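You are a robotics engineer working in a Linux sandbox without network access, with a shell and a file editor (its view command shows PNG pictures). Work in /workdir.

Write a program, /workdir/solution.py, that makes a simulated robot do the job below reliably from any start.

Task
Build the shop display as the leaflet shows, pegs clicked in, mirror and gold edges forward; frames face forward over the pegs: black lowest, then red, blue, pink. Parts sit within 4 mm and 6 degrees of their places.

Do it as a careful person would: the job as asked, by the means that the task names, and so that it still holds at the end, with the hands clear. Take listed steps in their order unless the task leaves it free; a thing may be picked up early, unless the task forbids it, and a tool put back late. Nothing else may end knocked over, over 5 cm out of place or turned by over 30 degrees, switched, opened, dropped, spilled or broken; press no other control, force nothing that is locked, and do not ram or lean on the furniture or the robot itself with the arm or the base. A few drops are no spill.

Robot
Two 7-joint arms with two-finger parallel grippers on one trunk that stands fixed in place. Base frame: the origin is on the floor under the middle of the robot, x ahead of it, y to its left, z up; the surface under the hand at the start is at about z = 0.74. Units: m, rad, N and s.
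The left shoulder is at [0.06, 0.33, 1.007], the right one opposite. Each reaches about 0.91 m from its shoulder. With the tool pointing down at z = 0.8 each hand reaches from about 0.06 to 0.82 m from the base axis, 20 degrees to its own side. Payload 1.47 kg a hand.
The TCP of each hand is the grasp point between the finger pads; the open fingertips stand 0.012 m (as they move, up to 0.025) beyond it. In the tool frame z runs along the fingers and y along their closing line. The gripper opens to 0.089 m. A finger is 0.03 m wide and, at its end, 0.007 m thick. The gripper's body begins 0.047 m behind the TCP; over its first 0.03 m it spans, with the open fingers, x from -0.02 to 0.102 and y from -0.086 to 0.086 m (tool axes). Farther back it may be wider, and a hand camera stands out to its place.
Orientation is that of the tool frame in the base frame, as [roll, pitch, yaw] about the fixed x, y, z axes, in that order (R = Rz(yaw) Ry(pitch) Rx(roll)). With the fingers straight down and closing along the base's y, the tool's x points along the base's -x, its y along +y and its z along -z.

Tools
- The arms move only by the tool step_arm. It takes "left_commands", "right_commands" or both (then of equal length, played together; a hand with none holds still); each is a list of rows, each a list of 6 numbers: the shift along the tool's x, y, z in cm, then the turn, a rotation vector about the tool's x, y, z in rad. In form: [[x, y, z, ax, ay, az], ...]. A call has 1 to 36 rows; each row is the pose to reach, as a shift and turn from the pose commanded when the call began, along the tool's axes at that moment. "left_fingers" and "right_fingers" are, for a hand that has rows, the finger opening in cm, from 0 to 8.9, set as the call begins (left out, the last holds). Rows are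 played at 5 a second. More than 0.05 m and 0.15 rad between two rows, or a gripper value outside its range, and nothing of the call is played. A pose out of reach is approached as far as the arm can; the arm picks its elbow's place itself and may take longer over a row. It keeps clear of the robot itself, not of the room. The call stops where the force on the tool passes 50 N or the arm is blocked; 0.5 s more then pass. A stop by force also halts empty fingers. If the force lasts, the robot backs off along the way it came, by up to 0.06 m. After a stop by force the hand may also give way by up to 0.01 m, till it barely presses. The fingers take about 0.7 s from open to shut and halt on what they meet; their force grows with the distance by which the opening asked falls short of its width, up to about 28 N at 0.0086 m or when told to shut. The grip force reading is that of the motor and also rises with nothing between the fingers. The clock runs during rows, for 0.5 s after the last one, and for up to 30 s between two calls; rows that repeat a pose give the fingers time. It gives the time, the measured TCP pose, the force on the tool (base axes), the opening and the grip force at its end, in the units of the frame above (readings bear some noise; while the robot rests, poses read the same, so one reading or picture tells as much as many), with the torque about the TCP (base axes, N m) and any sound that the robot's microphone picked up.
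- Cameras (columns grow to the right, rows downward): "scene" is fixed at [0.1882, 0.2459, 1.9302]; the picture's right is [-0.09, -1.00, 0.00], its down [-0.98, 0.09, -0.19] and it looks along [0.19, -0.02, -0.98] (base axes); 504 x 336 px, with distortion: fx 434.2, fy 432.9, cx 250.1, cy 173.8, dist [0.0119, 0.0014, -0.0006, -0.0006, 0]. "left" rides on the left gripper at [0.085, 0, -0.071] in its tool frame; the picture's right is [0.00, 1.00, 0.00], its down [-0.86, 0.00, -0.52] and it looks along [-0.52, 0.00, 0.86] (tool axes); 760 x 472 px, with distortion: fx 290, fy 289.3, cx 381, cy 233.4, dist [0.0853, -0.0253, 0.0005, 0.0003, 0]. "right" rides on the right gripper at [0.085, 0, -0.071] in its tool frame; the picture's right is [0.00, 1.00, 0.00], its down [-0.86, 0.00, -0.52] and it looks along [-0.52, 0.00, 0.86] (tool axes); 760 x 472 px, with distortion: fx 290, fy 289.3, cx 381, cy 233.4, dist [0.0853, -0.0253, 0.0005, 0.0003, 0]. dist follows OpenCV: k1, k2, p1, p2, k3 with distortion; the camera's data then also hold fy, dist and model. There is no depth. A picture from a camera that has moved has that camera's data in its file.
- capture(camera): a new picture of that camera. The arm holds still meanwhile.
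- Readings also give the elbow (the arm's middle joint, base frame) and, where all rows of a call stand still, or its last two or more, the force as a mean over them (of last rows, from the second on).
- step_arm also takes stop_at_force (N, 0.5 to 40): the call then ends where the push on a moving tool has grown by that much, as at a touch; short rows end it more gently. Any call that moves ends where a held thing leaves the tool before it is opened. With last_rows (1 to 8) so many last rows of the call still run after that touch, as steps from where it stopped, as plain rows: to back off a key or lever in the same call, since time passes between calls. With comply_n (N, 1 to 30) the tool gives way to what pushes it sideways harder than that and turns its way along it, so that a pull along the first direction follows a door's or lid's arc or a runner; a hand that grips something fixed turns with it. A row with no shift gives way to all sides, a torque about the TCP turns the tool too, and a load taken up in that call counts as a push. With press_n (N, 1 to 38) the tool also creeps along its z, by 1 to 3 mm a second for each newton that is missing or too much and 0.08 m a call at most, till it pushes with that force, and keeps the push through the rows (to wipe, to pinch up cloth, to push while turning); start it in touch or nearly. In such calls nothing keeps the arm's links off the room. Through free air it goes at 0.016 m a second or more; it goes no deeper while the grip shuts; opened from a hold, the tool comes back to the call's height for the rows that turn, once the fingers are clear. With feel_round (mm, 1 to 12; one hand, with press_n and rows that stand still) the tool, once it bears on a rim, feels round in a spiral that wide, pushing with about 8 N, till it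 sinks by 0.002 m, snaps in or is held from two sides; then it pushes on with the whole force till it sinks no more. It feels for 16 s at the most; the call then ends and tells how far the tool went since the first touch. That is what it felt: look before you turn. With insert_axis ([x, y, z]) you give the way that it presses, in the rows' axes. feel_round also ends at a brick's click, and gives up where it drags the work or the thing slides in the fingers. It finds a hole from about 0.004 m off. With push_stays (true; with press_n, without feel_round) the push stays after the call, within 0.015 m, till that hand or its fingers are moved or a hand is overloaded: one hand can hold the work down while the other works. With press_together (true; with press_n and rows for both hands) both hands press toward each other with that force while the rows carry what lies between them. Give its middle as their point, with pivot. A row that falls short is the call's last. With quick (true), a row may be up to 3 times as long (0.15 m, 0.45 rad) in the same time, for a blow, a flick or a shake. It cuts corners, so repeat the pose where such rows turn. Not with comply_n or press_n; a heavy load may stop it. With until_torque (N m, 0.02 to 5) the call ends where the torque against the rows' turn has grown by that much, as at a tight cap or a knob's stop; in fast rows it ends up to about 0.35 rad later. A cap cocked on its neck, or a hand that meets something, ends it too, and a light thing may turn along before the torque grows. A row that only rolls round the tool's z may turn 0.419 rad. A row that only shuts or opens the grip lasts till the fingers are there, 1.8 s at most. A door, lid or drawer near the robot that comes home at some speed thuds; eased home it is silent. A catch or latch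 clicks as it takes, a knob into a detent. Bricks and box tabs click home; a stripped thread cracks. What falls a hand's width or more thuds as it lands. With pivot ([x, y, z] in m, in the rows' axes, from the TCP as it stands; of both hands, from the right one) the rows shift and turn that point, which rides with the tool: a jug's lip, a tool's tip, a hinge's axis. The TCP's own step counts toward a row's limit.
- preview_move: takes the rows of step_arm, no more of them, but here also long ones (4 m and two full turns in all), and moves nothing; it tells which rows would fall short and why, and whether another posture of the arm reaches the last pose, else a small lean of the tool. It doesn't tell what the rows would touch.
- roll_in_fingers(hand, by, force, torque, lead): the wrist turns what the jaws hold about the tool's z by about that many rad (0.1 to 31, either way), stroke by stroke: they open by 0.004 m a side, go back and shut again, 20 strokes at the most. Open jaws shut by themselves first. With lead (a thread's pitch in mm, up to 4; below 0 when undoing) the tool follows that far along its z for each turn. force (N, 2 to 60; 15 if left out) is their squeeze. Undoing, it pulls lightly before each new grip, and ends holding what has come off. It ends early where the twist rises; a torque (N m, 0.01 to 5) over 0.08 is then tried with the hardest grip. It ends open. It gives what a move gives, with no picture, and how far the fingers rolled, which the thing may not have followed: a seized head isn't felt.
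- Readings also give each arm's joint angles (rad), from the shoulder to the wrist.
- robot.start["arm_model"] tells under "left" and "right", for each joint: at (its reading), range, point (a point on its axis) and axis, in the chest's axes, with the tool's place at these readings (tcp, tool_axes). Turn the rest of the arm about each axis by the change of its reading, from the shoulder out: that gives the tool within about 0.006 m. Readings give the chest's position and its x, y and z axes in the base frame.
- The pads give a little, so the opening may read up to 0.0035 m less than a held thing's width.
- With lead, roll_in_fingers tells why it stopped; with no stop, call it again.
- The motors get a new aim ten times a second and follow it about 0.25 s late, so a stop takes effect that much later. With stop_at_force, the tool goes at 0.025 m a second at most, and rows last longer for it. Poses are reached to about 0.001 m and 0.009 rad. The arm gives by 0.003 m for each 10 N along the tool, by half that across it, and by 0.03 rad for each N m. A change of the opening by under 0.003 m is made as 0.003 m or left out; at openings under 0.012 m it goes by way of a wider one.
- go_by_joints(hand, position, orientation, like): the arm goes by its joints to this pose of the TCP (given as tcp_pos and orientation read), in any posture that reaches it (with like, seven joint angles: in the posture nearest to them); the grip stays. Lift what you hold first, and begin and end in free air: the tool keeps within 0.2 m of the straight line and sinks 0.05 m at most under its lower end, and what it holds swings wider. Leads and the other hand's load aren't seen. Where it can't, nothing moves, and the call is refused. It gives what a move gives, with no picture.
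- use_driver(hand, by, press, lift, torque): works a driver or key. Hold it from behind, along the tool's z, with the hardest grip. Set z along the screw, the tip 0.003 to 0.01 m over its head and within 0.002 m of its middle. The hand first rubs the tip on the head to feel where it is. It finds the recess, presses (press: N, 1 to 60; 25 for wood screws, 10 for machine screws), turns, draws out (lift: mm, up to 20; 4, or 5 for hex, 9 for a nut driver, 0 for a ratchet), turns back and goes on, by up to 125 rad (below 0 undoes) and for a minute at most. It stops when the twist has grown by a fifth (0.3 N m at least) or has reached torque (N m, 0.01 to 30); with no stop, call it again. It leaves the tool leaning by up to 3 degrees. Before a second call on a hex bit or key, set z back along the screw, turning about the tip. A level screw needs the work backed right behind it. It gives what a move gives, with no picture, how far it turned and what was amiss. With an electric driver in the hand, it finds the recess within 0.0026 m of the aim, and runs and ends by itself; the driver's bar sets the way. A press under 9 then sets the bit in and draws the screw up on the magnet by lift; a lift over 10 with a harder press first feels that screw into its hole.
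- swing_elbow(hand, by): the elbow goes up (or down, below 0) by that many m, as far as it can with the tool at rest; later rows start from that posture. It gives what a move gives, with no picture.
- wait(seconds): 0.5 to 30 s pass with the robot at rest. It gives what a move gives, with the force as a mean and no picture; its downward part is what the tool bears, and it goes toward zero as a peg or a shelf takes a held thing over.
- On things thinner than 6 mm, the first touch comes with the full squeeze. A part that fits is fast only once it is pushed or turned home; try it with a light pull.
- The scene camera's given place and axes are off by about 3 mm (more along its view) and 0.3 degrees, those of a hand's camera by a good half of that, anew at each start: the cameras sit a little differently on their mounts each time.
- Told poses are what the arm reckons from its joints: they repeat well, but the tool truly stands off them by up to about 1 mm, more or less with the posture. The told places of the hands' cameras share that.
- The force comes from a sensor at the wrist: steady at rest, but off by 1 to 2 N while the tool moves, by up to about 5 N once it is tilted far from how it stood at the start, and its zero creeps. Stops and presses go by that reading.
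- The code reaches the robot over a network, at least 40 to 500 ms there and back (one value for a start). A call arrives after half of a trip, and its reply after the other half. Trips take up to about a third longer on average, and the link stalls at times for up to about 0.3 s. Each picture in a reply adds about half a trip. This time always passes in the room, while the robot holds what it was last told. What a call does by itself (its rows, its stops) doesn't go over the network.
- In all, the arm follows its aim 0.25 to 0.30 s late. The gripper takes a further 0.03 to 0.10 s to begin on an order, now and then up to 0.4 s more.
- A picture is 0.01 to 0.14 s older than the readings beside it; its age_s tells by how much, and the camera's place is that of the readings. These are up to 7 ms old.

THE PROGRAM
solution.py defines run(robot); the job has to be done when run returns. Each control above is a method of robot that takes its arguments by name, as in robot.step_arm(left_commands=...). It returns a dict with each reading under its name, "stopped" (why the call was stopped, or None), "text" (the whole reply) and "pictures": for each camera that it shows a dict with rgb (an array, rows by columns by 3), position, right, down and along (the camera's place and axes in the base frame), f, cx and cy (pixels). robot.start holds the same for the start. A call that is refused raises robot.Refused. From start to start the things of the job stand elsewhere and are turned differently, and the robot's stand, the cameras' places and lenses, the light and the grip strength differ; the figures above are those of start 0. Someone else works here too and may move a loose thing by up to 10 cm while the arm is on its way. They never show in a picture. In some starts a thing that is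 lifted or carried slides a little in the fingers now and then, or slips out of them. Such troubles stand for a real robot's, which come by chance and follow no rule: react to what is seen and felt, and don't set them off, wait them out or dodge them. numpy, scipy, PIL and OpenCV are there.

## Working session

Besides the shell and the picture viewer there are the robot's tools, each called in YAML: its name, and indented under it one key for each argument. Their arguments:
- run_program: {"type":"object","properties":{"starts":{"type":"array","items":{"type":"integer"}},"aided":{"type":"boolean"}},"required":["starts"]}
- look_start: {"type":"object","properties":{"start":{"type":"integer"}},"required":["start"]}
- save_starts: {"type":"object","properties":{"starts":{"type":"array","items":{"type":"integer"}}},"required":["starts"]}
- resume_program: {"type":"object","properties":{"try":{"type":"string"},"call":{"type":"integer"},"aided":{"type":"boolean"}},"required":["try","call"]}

Start 0 reads:
clock: 0.0
left_tcp_pos: [0.443, 0.2205, 1.0448]
left_orientation: [-3.141, 0.0, -3.142]
left_force: [0.0, 0.0, 0.0]
left_moment: [0.0, 0.0, 0.0]
left_gripper_width: 0.0889
left_gripper_force: 0.1
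left_joint angles: [1.23, -0.417, -0.792, 2.089, -0.3, 1.363, -2.595]
left_elbow: [0.067, 0.423, 1.2899]
right_tcp_pos: [0.4476, -0.1155, 1.054]
right_orientation: [-3.141, 0.0, 3.14]
right_force: [0.0, 0.0, 0.0]
right_moment: [0.0, 0.0, 0.0]
right_gripper_width: 0.0889
right_gripper_force: 0.1
right_joint angles: [0.637, -0.126, -0.122, 1.929, -0.016, 1.337, -2.621]
right_elbow: [0.0759, -0.3259, 1.3041]
chest position: [0.0001, 0.0, 1.0069]
chest axes: [[1.0, -0.0002, 0.0], [0.0002, 1.0, 0.0], [0.0, 0.0, 1.0]]
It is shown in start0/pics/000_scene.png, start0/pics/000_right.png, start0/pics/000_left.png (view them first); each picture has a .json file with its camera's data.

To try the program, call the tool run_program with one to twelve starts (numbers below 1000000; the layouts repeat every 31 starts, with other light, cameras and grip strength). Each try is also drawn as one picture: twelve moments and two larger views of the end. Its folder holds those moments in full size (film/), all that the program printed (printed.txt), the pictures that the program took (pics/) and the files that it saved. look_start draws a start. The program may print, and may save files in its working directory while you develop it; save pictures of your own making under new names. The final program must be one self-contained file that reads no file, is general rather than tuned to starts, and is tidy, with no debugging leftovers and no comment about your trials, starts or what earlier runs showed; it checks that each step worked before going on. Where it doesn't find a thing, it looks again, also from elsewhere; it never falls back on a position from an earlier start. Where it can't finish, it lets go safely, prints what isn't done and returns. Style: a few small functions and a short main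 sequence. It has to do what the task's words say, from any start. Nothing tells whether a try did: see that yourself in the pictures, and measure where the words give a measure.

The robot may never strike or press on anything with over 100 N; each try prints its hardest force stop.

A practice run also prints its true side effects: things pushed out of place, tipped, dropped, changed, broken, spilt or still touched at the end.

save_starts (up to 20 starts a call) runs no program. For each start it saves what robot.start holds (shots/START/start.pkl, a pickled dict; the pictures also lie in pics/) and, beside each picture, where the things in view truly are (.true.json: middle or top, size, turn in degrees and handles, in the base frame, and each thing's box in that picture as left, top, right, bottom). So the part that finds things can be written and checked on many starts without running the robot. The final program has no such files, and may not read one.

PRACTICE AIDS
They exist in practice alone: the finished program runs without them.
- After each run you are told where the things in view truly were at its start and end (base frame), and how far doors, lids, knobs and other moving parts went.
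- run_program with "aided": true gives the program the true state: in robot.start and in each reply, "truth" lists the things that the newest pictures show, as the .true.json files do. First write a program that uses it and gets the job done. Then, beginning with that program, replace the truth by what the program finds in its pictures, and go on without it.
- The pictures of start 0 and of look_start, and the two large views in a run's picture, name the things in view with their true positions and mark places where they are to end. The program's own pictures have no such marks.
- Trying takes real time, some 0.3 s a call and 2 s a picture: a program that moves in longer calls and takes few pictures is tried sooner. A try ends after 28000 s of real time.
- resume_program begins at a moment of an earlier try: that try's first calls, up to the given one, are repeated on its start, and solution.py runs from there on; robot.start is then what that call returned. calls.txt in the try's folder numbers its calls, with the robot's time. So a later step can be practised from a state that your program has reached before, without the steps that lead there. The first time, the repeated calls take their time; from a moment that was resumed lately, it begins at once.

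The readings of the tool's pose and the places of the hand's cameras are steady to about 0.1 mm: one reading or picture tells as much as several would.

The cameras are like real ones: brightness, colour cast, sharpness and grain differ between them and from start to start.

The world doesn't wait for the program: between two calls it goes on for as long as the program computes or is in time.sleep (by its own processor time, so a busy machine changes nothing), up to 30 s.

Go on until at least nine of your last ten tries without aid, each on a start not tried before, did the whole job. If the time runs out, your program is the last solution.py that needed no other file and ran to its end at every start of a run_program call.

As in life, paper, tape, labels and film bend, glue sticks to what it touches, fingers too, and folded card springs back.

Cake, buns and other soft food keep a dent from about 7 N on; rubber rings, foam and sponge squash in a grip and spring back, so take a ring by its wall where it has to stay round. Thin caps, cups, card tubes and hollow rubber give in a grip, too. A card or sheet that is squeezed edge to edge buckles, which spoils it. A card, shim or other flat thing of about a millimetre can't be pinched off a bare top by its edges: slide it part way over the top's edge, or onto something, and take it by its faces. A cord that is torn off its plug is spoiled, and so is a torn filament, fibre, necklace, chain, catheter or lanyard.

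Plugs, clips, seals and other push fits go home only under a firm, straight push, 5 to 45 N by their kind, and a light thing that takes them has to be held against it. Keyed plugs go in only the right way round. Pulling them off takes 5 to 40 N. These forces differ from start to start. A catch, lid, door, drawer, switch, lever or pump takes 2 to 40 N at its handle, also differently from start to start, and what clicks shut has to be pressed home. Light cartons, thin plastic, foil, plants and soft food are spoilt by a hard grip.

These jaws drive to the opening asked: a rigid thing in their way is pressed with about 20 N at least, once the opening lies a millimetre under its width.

```bash
cd /workdir; ls -laR . | head -50; cat start0/pics/*.json; nproc; free -g; python3 -c "import cv2, scipy, numpy; print(cv2.__version__, scipy.__version__, numpy.__version__)"
```

```text
.:
total 16
drwxr-xr-x  4 agent agent 4096 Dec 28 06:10 .
drwxr-xr-x 22 root  root  4096 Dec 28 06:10 ..
drwxr-xr-x  2 agent agent 4096 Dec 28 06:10 pics
drwxr-xr-x  3 agent agent 4096 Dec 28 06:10 start0

./pics:
total 8
drwxr-xr-x 2 agent agent 4096 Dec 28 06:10 .
drwxr-xr-x 4 agent agent 4096 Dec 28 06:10 ..

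./start0:
total 12
drwxr-xr-x 3 agent agent 4096 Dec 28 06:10 .
drwxr-xr-x 4 agent agent 4096 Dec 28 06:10 ..
drwxr-xr-x 2 agent agent 4096 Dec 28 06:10 pics

./start0/pics:
total 1184
drwxr-xr-x 2 agent agent   4096 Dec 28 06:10 .
drwxr-xr-x 3 agent agent   4096 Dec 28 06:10 ..
-rw-r--r-- 1 agent agent    274 Jan  1  1970 000_left.json
-rw-r--r-- 1 agent agent 545877 Jan  1  1970 000_left.png
-rw-r--r-- 1 agent agent    271 Jan  1  1970 000_right.json
-rw-r--r-- 1 agent agent 405705 Jan  1  1970 000_right.png
-rw-r--r-- 1 agent agent    277 Jan  1  1970 000_scene.json
-rw-r--r-- 1 agent agent 231861 Jan  1  1970 000_scene.png
{"position": [0.3579, 0.2211, 1.1148], "right": [0.0007, 1.0, 0.0002], "down": [0.8548, -0.0007, 0.5188], "along": [0.5188, -0.0002, -0.8548], "f": 290.0, "cx": 381.0, "cy": 233.4, "fy": 289.3, "dist": [0.0853, -0.0253, 0.0005, 0.0003, 0], "model": "radial", "age_s": 0.042}{"position": [0.3621, -0.1155, 1.1246], "right": [0.0012, 1.0, 0.0], "down": [0.8547, -0.001, 0.5192], "along": [0.5192, -0.0006, -0.8547], "f": 290.0, "cx": 381.0, "cy": 233.4, "fy": 289.3, "dist": [0.0853, -0.0253, 0.0005, 0.0003, 0], "model": "radial", "age_s": 0.046}{"position": [0.1882, 0.2459, 1.9302], "right": [-0.0937, -0.9956, 0.0], "down": [-0.9779, 0.092, -0.1878], "along": [0.1869, -0.0176, -0.9822], "f": 434.2, "cx": 250.1, "cy": 173.8, "fy": 432.9, "dist": [0.0119, 0.0014, -0.0006, -0.0006, 0], "model": "radial", "age_s": 0.023}2
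               total        used        free      shared  buff/cache   available
Mem:               3           0           3           0           0           3
Swap:              0           0           0
4.12.0 1.16.1 2.3.5
```

View /workdir/start0/pics/000_scene.png

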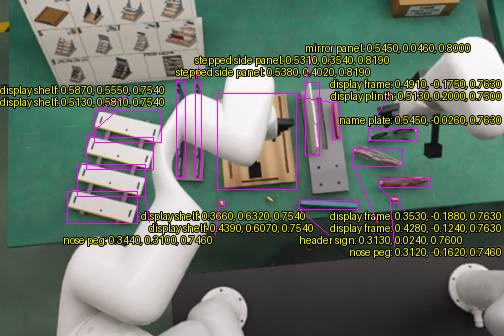

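View /workdir/start0/pics/000_right.png

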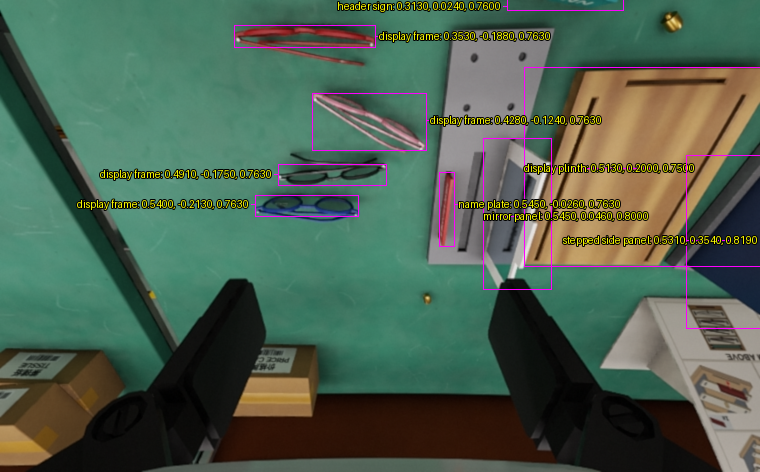

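View /workdir/start0/pics/000_left.png

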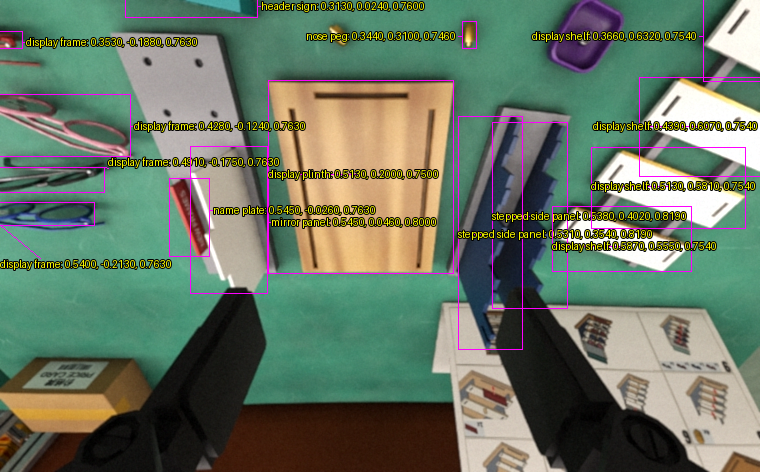

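save_starts:
  starts: [0,1,2,3,4,5,6,7,8,9,10,11,12,13,14,15,16,17,18,19]

```text
shots/0: start.pkl, pics/000_scene.true.json, pics/000_right.true.json, pics/000_left.true.json
shots/1: start.pkl, pics/000_scene.true.json, pics/000_right.true.json, pics/000_left.true.json
shots/2: start.pkl, pics/000_scene.true.json, pics/000_right.true.json, pics/000_left.true.json
shots/3: start.pkl, pics/000_scene.true.json, pics/000_right.true.json, pics/000_left.true.json
shots/4: start.pkl, pics/000_scene.true.json, pics/000_right.true.json, pics/000_left.true.json
shots/5: start.pkl, pics/000_scene.true.json, pics/000_right.true.json, pics/000_left.true.json
shots/6: start.pkl, pics/000_scene.true.json, pics/000_right.true.json, pics/000_left.true.json
shots/7: start.pkl, pics/000_scene.true.json, pics/000_right.true.json, pics/000_left.true.json
shots/8: start.pkl, pics/000_scene.true.json, pics/000_right.true.json, pics/000_left.true.json
shots/9: start.pkl, pics/000_scene.true.json, pics/000_right.true.json, pics/000_left.true.json
shots/10: start.pkl, pics/000_scene.true.json, pics/000_right.true.json, pics/000_left.true.json
shots/11: start.pkl, pics/000_scene.true.json, pics/000_right.true.json, pics/000_left.true.json
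shots/12: start.pkl, pics/000_scene.true.json, pics/000_right.true.json, pics/000_left.true.json
shots/13: start.pkl, pics/000_scene.true.json, pics/000_right.true.json, pics/000_left.true.json
shots/14: start.pkl, pics/000_scene.true.json, pics/000_right.true.json, pics/000_left.true.json
shots/15: start.pkl, pics/000_scene.true.json, pics/000_right.true.json, pics/000_left.true.json
shots/16: start.pkl, pics/000_scene.true.json, pics/000_right.true.json, pics/000_left.true.json
shots/17: start.pkl, pics/000_scene.true.json, pics/000_right.true.json, pics/000_left.true.json
shots/18: start.pkl, pics/000_scene.true.json, pics/000_right.true.json, pics/000_left.true.json
shots/19: start.pkl, pics/000_scene.true.json, pics/000_right.true.json, pics/000_left.true.json
```

look_start:
  start: 1

```text
clock: 0.0
left_tcp_pos: [0.3705, 0.1266, 1.0765]
left_orientation: [-3.141, 0.0, 3.142]
left_force: [0.0, 0.0, 0.0]
left_moment: [0.0, 0.0, 0.0]
left_gripper_width: 0.0887
left_gripper_force: 0.1
left_joint angles: [1.065, -0.4, -0.391, 2.086, -0.15, 1.429, -2.417]
left_elbow: [0.044, 0.4002, 1.2958]
right_tcp_pos: [0.4662, -0.2111, 0.9863]
right_orientation: [3.141, 0.001, 3.14]
right_force: [0.0, 0.0, 0.0]
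right_moment: [0.0, 0.0, 0.0]
right_gripper_width: 0.0887
right_gripper_force: 0.0
right_joint angles: [1.794, -0.726, -1.208, 2.119, -0.686, 1.381, -2.295]
right_elbow: [0.1479, -0.4949, 1.2381]
chest position: [-0.0, 0.0001, 1.007]
chest axes: [[1.0, -0.0002, 0.0], [0.0002, 1.0, 0.0], [0.0, 0.0, 1.0]]
pictures: runs/002_start1/pics/000_scene.png, runs/002_start1/pics/000_right.png, runs/002_start1/pics/000_left.png
```

```bash
cd /workdir; ls -R shots/0 runs; cat shots/0/pics/000_scene.true.json; echo; cat shots/0/pics/000_left.true.json; python3 -c "
import pickle
s=pickle.load(open('shots/0/start.pkl','rb'))
for k,v in s.items():
    if k=='pictures':
        for c,p in v.items(): print(c,{a:(b if a!='rgb' else b.shape) for a,b in p.items()})
    else: print(k,':',v)
"
```

```text
runs:
002_start1

runs/002_start1:
pics

runs/002_start1/pics:
000_left.json
000_left.png
000_right.json
000_right.png
000_scene.json
000_scene.png

shots/0:
pics
start.pkl

shots/0/pics:
000_left.json
000_left.png
000_left.true.json
000_right.json
000_right.png
000_right.true.json
000_scene.json
000_scene.png
000_scene.true.json
{"time_s": 0.0, "things": [{"name": "display plinth", "centre": [0.513, 0.2, 0.75], "size": [0.196, 0.256, 0.02], "yaw": -90.0, "tilt": 0, "foot_top_z": [0.74, 0.76], "box": [217, 93, 296, 189]}, {"name": "stepped side panel", "centre": [0.538, 0.402, 0.819], "size": [0.222, 0.005, 0.15], "yaw": -8.0, "tilt": 0, "foot_top_z": [0.744, 0.894], "box": [176, 81, 185, 177]}, {"name": "stepped side panel", "centre": [0.531, 0.354, 0.819], "size": [0.222, 0.005, 0.15], "yaw": -8.0, "tilt": 0, "foot_top_z": [0.744, 0.894], "box": [195, 82, 201, 178]}, {"name": "display shelf", "centre": [0.366, 0.632, 0.754], "size": [0.18, 0.048, 0.005], "yaw": -109.0, "tilt": 0, "foot_top_z":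 [0.752, 0.757], "box": [67, 191, 137, 223]}, {"name": "display frame", "centre": [0.491, -0.175, 0.763], "size": [0.137, 0.013, 0.047], "yaw": 96.0, "tilt": 0, "foot_top_z": [0.74, 0.787], "box": [368, 128, 417, 140]}, {"name": "display shelf", "centre": [0.439, 0.607, 0.754], "size": [0.18, 0.048, 0.005], "yaw": -109.0, "tilt": 0, "foot_top_z": [0.752, 0.757], "box": [77, 164, 145, 196]}, {"name": "display frame", "centre": [0.353, -0.188, 0.763], "size": [0.137, 0.013, 0.047], "yaw": -91.0, "tilt": 0, "foot_top_z": [0.74, 0.787], "box": [379, 178, 430, 187]}, {"name": "display shelf", "centre": [0.513, 0.581, 0.754], "size": [0.18, 0.048, 0.005], "yaw": -109.0, "tilt": 0, "foot_top_z": [0.752, 0.757], "box": [86, 137, 153, 169]}, {"name": "display frame", "centre": [0.54, -0.213, 0.763], "size": [0.137, 0.013, 0.047], "yaw": -92.0, "tilt": 0, "foot_top_z": [0.74, 0.787]}, {"name": "display shelf", "centre": [0.587, 0.555, 0.754], "size": [0.18, 0.048, 0.005], "yaw": -109.0, "tilt": 0, "foot_top_z": [0.752, 0.757], "box": [94, 111, 161, 142]}, {"name": "display frame", "centre": [0.428, -0.124, 0.763], "size": [0.137, 0.013, 0.047], "yaw": -114.0, "tilt": 0, "foot_top_z": [0.74, 0.787], "box": [353, 148, 402, 166]}, {"name": "mirror panel", "centre": [0.545, 0.046, 0.8], "size": [0.18, 0.004, 0.112], "yaw": 0.0, "tilt": 0, "foot_top_z": [0.744, 0.856], "box": [305, 82, 319, 155]}, {"name": "header sign", "centre": [0.313, 0.024, 0.76], "size": [0.15, 0.012, 0.04], "yaw": -99.0, "tilt": 0, "foot_top_z": [0.74, 0.78], "box": [299, 200, 358, 209]}, {"name": "name plate", "centre": [0.545, -0.026, 0.763], "size": [0.1, 0.004, 0.034], "yaw": 0.0, "tilt": 0, "foot_top_z": [0.746, 0.78], "box": [332, 102, 339, 139]}, {"name": "nose peg", "centre": [0.312, -0.162, 0.746], "size":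 [0.013, 0.013, 0.021], "yaw": 81.0, "tilt": 90, "foot_top_z": [0.74, 0.753], "box": [390, 197, 399, 202]}, {"name": "nose peg", "centre": [0.344, 0.31, 0.746], "size": [0.013, 0.013, 0.021], "yaw": -173.0, "tilt": 90, "foot_top_z": [0.74, 0.753], "box": [219, 200, 224, 207]}]}
{"time_s": 0.0, "things": [{"name": "display plinth", "centre": [0.513, 0.2, 0.75], "size": [0.196, 0.256, 0.02], "yaw": -90.0, "tilt": 0, "foot_top_z": [0.74, 0.76], "box": [268, 80, 453, 273]}, {"name": "stepped side panel", "centre": [0.538, 0.402, 0.819], "size": [0.222, 0.005, 0.15], "yaw": -8.0, "tilt": 0, "foot_top_z": [0.744, 0.894], "box": [492, 122, 567, 308]}, {"name": "stepped side panel", "centre": [0.531, 0.354, 0.819], "size": [0.222, 0.005, 0.15], "yaw": -8.0, "tilt": 0, "foot_top_z": [0.744, 0.894], "box": [458, 116, 522, 349]}, {"name": "display shelf", "centre": [0.366, 0.632, 0.754], "size": [0.18, 0.048, 0.005], "yaw": -109.0, "tilt": 0, "foot_top_z": [0.752, 0.757], "box": [703, -12, 777, 81]}, {"name": "display frame", "centre": [0.491, -0.175, 0.763], "size": [0.137, 0.013, 0.047], "yaw": 96.0, "tilt": 0, "foot_top_z": [0.74, 0.787], "box": [-14, 167, 104, 192]}, {"name": "display shelf", "centre": [0.439, 0.607, 0.754], "size": [0.18, 0.048, 0.005], "yaw": -109.0, "tilt": 0, "foot_top_z": [0.752, 0.757], "box": [639, 77, 777, 176]}, {"name": "display frame", "centre": [0.353, -0.188, 0.763], "size": [0.137, 0.013, 0.047], "yaw": -91.0, "tilt": 0, "foot_top_z": [0.74, 0.787], "box": [-13, 31, 22, 48]}, {"name": "display shelf", "centre": [0.513, 0.581, 0.754], "size": [0.18, 0.048, 0.005], "yaw": -109.0, "tilt": 0, "foot_top_z": [0.752, 0.757], "box": [591, 147, 745, 228]}, {"name": "display frame", "centre": [0.54, -0.213, 0.763], "size": [0.137, 0.013, 0.047], "yaw": -92.0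, "tilt": 0, "foot_top_z": [0.74, 0.787], "box": [-14, 202, 94, 225]}, {"name": "display shelf", "centre": [0.587, 0.555, 0.754], "size": [0.18, 0.048, 0.005], "yaw": -109.0, "tilt": 0, "foot_top_z": [0.752, 0.757], "box": [552, 206, 691, 271]}, {"name": "display frame", "centre": [0.428, -0.124, 0.763], "size": [0.137, 0.013, 0.047], "yaw": -114.0, "tilt": 0, "foot_top_z": [0.74, 0.787], "box": [-14, 94, 130, 156]}, {"name": "mirror panel", "centre": [0.545, 0.046, 0.8], "size": [0.18, 0.004, 0.112], "yaw": 0.0, "tilt": 0, "foot_top_z": [0.744, 0.856], "box": [190, 146, 267, 293]}, {"name": "header sign", "centre": [0.313, 0.024, 0.76], "size": [0.15, 0.012, 0.04], "yaw": -99.0, "tilt": 0, "foot_top_z": [0.74, 0.78], "box": [125, -11, 257, 17]}, {"name": "name plate", "centre": [0.545, -0.026, 0.763], "size": [0.1, 0.004, 0.034], "yaw": 0.0, "tilt": 0, "foot_top_z": [0.746, 0.78], "box": [169, 178, 209, 256]}, {"name": "nose peg", "centre": [0.312, -0.162, 0.746], "size": [0.013, 0.013, 0.021], "yaw": 81.0, "tilt": 90, "foot_top_z": [0.74, 0.753]}, {"name": "nose peg", "centre": [0.344, 0.31, 0.746], "size": [0.013, 0.013, 0.021], "yaw": -173.0, "tilt": 90, "foot_top_z": [0.74, 0.753], "box": [462, 21, 476, 48]}]}stopped : None
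text : clock: 0.0
left_tcp_pos: [0.443, 0.2205, 1.0448]
left_orientation: [-3.141, 0.0, -3.142]
left_force: [0.0, 0.0, 0.0]
left_moment: [0.0, 0.0, 0.0]
left_gripper_width: 0.0889
left_gripper_force: 0.1
left_joint angles: [1.23, -0.417, -0.792, 2.089, -0.3, 1.363, -2.595]
left_elbow: [0.067, 0.423, 1.2899]
right_tcp_pos: [0.4476, -0.1155, 1.054]
right_orientation: [-3.141, 0.0, 3.14]
right_force: [0.0, 0.0, 0.0]
right_moment: [0.0, 0.0, 0.0]
right_gripper_width: 0.0889
right_gripper_force: 0.1
right_joint angles: [0.637, -0.126, -0.122, 1.929, -0.016, 1.337, -2.621]
right_elbow: [0.0759, -0.3259, 1.3041]
chest position: [0.0001, 0.0, 1.0069]
chest axes: [[1.0, -0.0002, 0.0], [0.0002, 1.0, 0.0], [0.0, 0.0, 1.0]]
clock : 0.0
left_tcp_pos : [0.443, 0.2205, 1.0448]
left_orientation : [-3.141, 0.0, -3.142]
left_force : [0.0, 0.0, 0.0]
left_moment : [0.0, 0.0, 0.0]
left_gripper_width : 0.0889
left_gripper_force : 0.1
left_joint angles : [1.23, -0.417, -0.792, 2.089, -0.3, 1.363, -2.595]
left_elbow : [0.067, 0.423, 1.2899]
right_tcp_pos : [0.4476, -0.1155, 1.054]
right_orientation : [-3.141, 0.0, 3.14]
right_force : [0.0, 0.0, 0.0]
right_moment : [0.0, 0.0, 0.0]
right_gripper_width : 0.0889
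right_gripper_force : 0.1
right_joint angles : [0.637, -0.126, -0.122, 1.929, -0.016, 1.337, -2.621]
right_elbow : [0.0759, -0.3259, 1.3041]
chest position : [0.0001, 0.0, 1.0069]
chest axes : [[1.0, -0.0002, 0.0], [0.0002, 1.0, 0.0], [0.0, 0.0, 1.0]]
scene {'position': array([0.1882, 0.2459, 1.9302]), 'right': array([-0.0937, -0.9956,  0.    ]), 'down': array([-0.9779,  0.092 , -0.1878]), 'along': array([ 0.1869, -0.0176, -0.9822]), 'f': 434.2, 'cx': 250.1, 'cy': 173.8, 'fy': 432.9, 'dist': array([ 0.0119,  0.0014, -0.0006, -0.0006,  0.    ]), 'model': 'radial', 'age_s': 0.023, 'rgb': (336, 504, 3)}
right {'position': array([ 0.3621, -0.1155,  1.1246]), 'right': array([0.0012, 1.    , 0.    ]), 'down': array([ 0.8547, -0.001 ,  0.5192]), 'along': array([ 5.192e-01, -6.000e-04, -8.547e-01]), 'f': 290.0, 'cx': 381.0, 'cy': 233.4, 'fy': 289.3, 'dist': array([ 0.0853, -0.0253,  0.0005,  0.0003,  0.    ]), 'model': 'radial', 'age_s': 0.046, 'rgb': (472, 760, 3)}
left {'position': array([0.3579, 0.2211, 1.1148]), 'right': array([7.e-04, 1.e+00, 2.e-04]), 'down': array([ 8.548e-01, -7.000e-04,  5.188e-01]), 'along': array([ 5.188e-01, -2.000e-04, -8.548e-01]), 'f': 290.0, 'cx': 381.0, 'cy': 233.4, 'fy': 289.3, 'dist': array([ 0.0853, -0.0253,  0.0005,  0.0003,  0.    ]), 'model': 'radial', 'age_s': 0.042, 'rgb': (472, 760, 3)}
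arm_model : {'left': {'at': [1.23011, -0.41783, -0.79186, 2.09003, -0.30002, 1.3631, -2.59513], 'range': [[-3.05433, 3.05433], [-2.02458, 2.05949], [-3.05433, 3.05433], [-0.05236, 3.15905], [-3.05433, 3.05433], [-1.65806, 3.10669], [-3.05433, 3.05433]], 'point': [[0.06, 0.33, 0.0], [0.06, 0.33, 0.0], [0.0203, 0.442, 0.2678], [0.0668, 0.4228, 0.2828], [0.378, 0.2602, 0.2847], [0.378, 0.2602, 0.2847], [0.4429, 0.2207, 0.1877]], 'axis': [[0.0, 0.0, -1.0], [0.9425, 0.3342, 0.0], [0.1356, -0.3824, -0.914], [0.4447, 0.8478, -0.2888], [-0.836, 0.5086, 0.206], [0.5199, 0.8542, 0.0005], [-0.0004, -0.0003, 1.0]], 'slides': [False, False, False, False, False, False, False], 'tcp': [0.443, 0.2207, 0.0379], 'tool_axes': [[-1.0, 0.0003, -0.0004], [0.0003, 1.0, 0.0003], [0.0004, 0.0003, -1.0]]}, 'right': {'at': [0.63687, -0.12514, -0.1227, 1.92807, -0.01571, 1.3371, -2.62201], 'range': [[-3.05433, 3.05433], [-2.02458, 2.05949], [-3.05433, 3.05433], [-0.05236, 3.15905], [-3.05433, 3.05433], [-1.65806, 3.10669], [-3.05433, 3.05433]], 'point': [[0.06, -0.33, 0.0], [0.06, -0.33, 0.0], [0.0306, -0.3517, 0.2907], [0.076, -0.3262, 0.2972], [0.3816, -0.1531, 0.2935], [0.3816, -0.1531, 0.2935], [0.4476, -0.1154, 0.1966]], 'axis': [[0.0, 0.0, 1.0], [-0.5946, 0.804, 0.0], [-0.1003, -0.0742, 0.9922], [-0.4925, 0.8702, 0.0153], [0.845, 0.4823, -0.2309], [-0.4957, 0.8685, -0.0001], [0.0007, 0.0003, -1.0]], 'slides': [False, False, False, False, False, False, False], 'tcp': [0.4477, -0.1154, 0.0468], 'tool_axes': [[-1.0, 0.0008, -0.0007], [0.0008, 1.0, 0.0003], [0.0007, 0.0003, -1.0]]}}
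```

View /workdir/runs/002_start1/pics/000_scene.png

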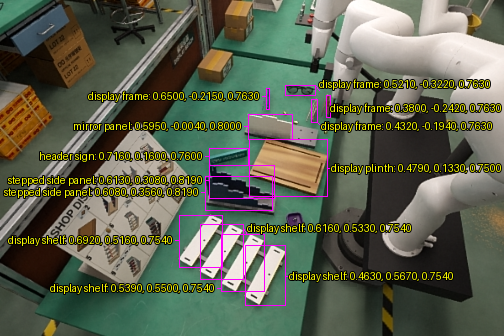

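```bash
cd /workdir; mkdir -p view; cat > mont.py <<'E'
import sys,cv2,numpy as np
def mont(files,cols,out,scale=1.0,labels=None):
    ims=[cv2.imread(f) if isinstance(f,str) else f for f in files]
    if scale!=1: ims=[cv2.resize(i,None,fx=scale,fy=scale,interpolation=cv2.INTER_AREA if scale<1 else cv2.INTER_CUBIC) for i in ims]
    h=max(i.shape[0] for i in ims);w=max(i.shape[1] for i in ims)
    rows=(len(ims)+cols-1)//cols
    M=np.zeros((rows*h,cols*w,3),np.uint8)
    for k,i in enumerate(ims):
        i=i.copy()
        if labels: cv2.putText(i,str(labels[k]),(4,18),0,0.6,(0,255,255),2)
        M[k//cols*h:k//cols*h+i.shape[0],k%cols*w:k%cols*w+i.shape[1]]=i
    cv2.imwrite(out,M)
E
python3 -c "
from mont import *
mont([f'shots/{i}/pics/000_scene.png' for i in range(12)],3,'view/m1.png',labels=list(range(12)))
mont([f'shots/{i}/pics/000_scene.png' for i in range(12,20)],3,'view/m2.png',labels=list(range(12,20)))
"
```

```text
(no output)
```

View /workdir/view/m1.png

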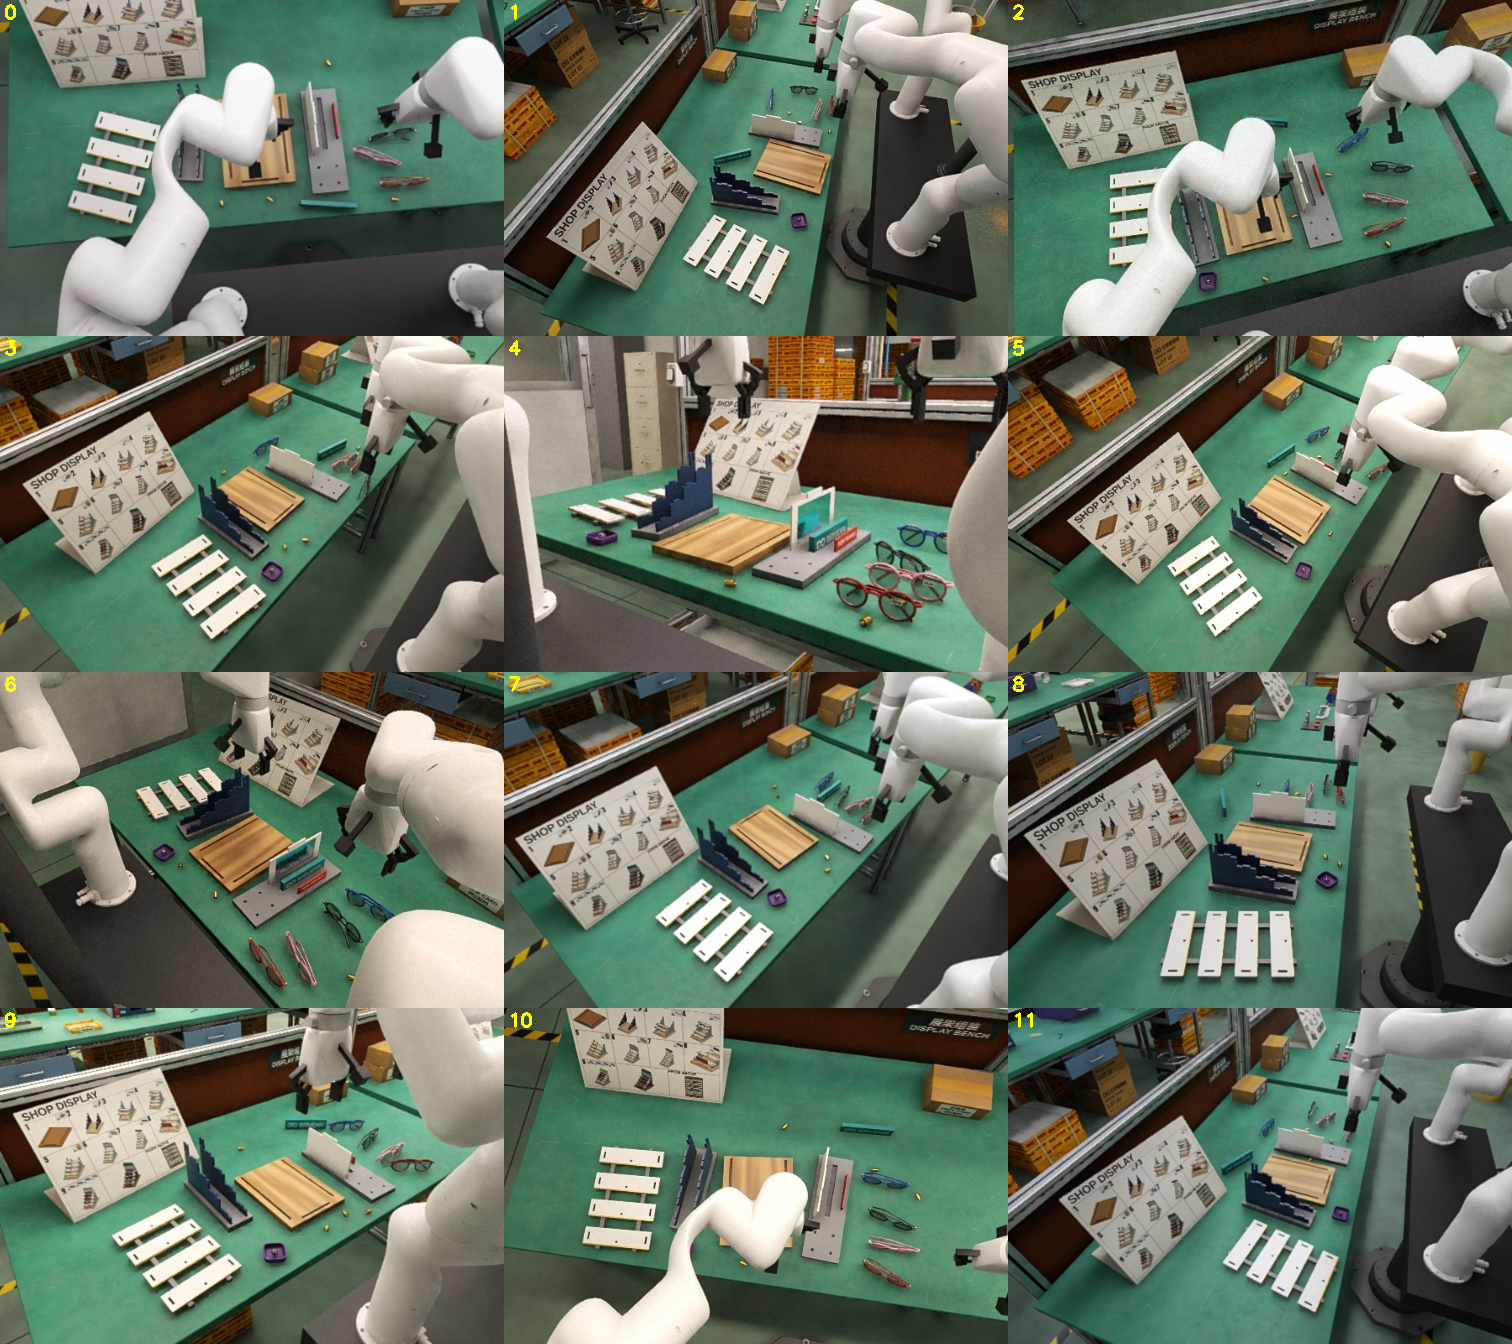

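save_starts:
  starts: [20,21,22,23,24,25,26,27,28,29,30]

```text
shots/20: start.pkl, pics/000_scene.true.json, pics/000_right.true.json, pics/000_left.true.json
shots/21: start.pkl, pics/000_scene.true.json, pics/000_right.true.json, pics/000_left.true.json
shots/22: start.pkl, pics/000_scene.true.json, pics/000_right.true.json, pics/000_left.true.json
shots/23: start.pkl, pics/000_scene.true.json, pics/000_right.true.json, pics/000_left.true.json
shots/24: start.pkl, pics/000_scene.true.json, pics/000_right.true.json, pics/000_left.true.json
shots/25: start.pkl, pics/000_scene.true.json, pics/000_right.true.json, pics/000_left.true.json
shots/26: start.pkl, pics/000_scene.true.json, pics/000_right.true.json, pics/000_left.true.json
shots/27: start.pkl, pics/000_scene.true.json, pics/000_right.true.json, pics/000_left.true.json
shots/28: start.pkl, pics/000_scene.true.json, pics/000_right.true.json, pics/000_left.true.json
shots/29: start.pkl, pics/000_scene.true.json, pics/000_right.true.json, pics/000_left.true.json
shots/30: start.pkl, pics/000_scene.true.json, pics/000_right.true.json, pics/000_left.true.json
```

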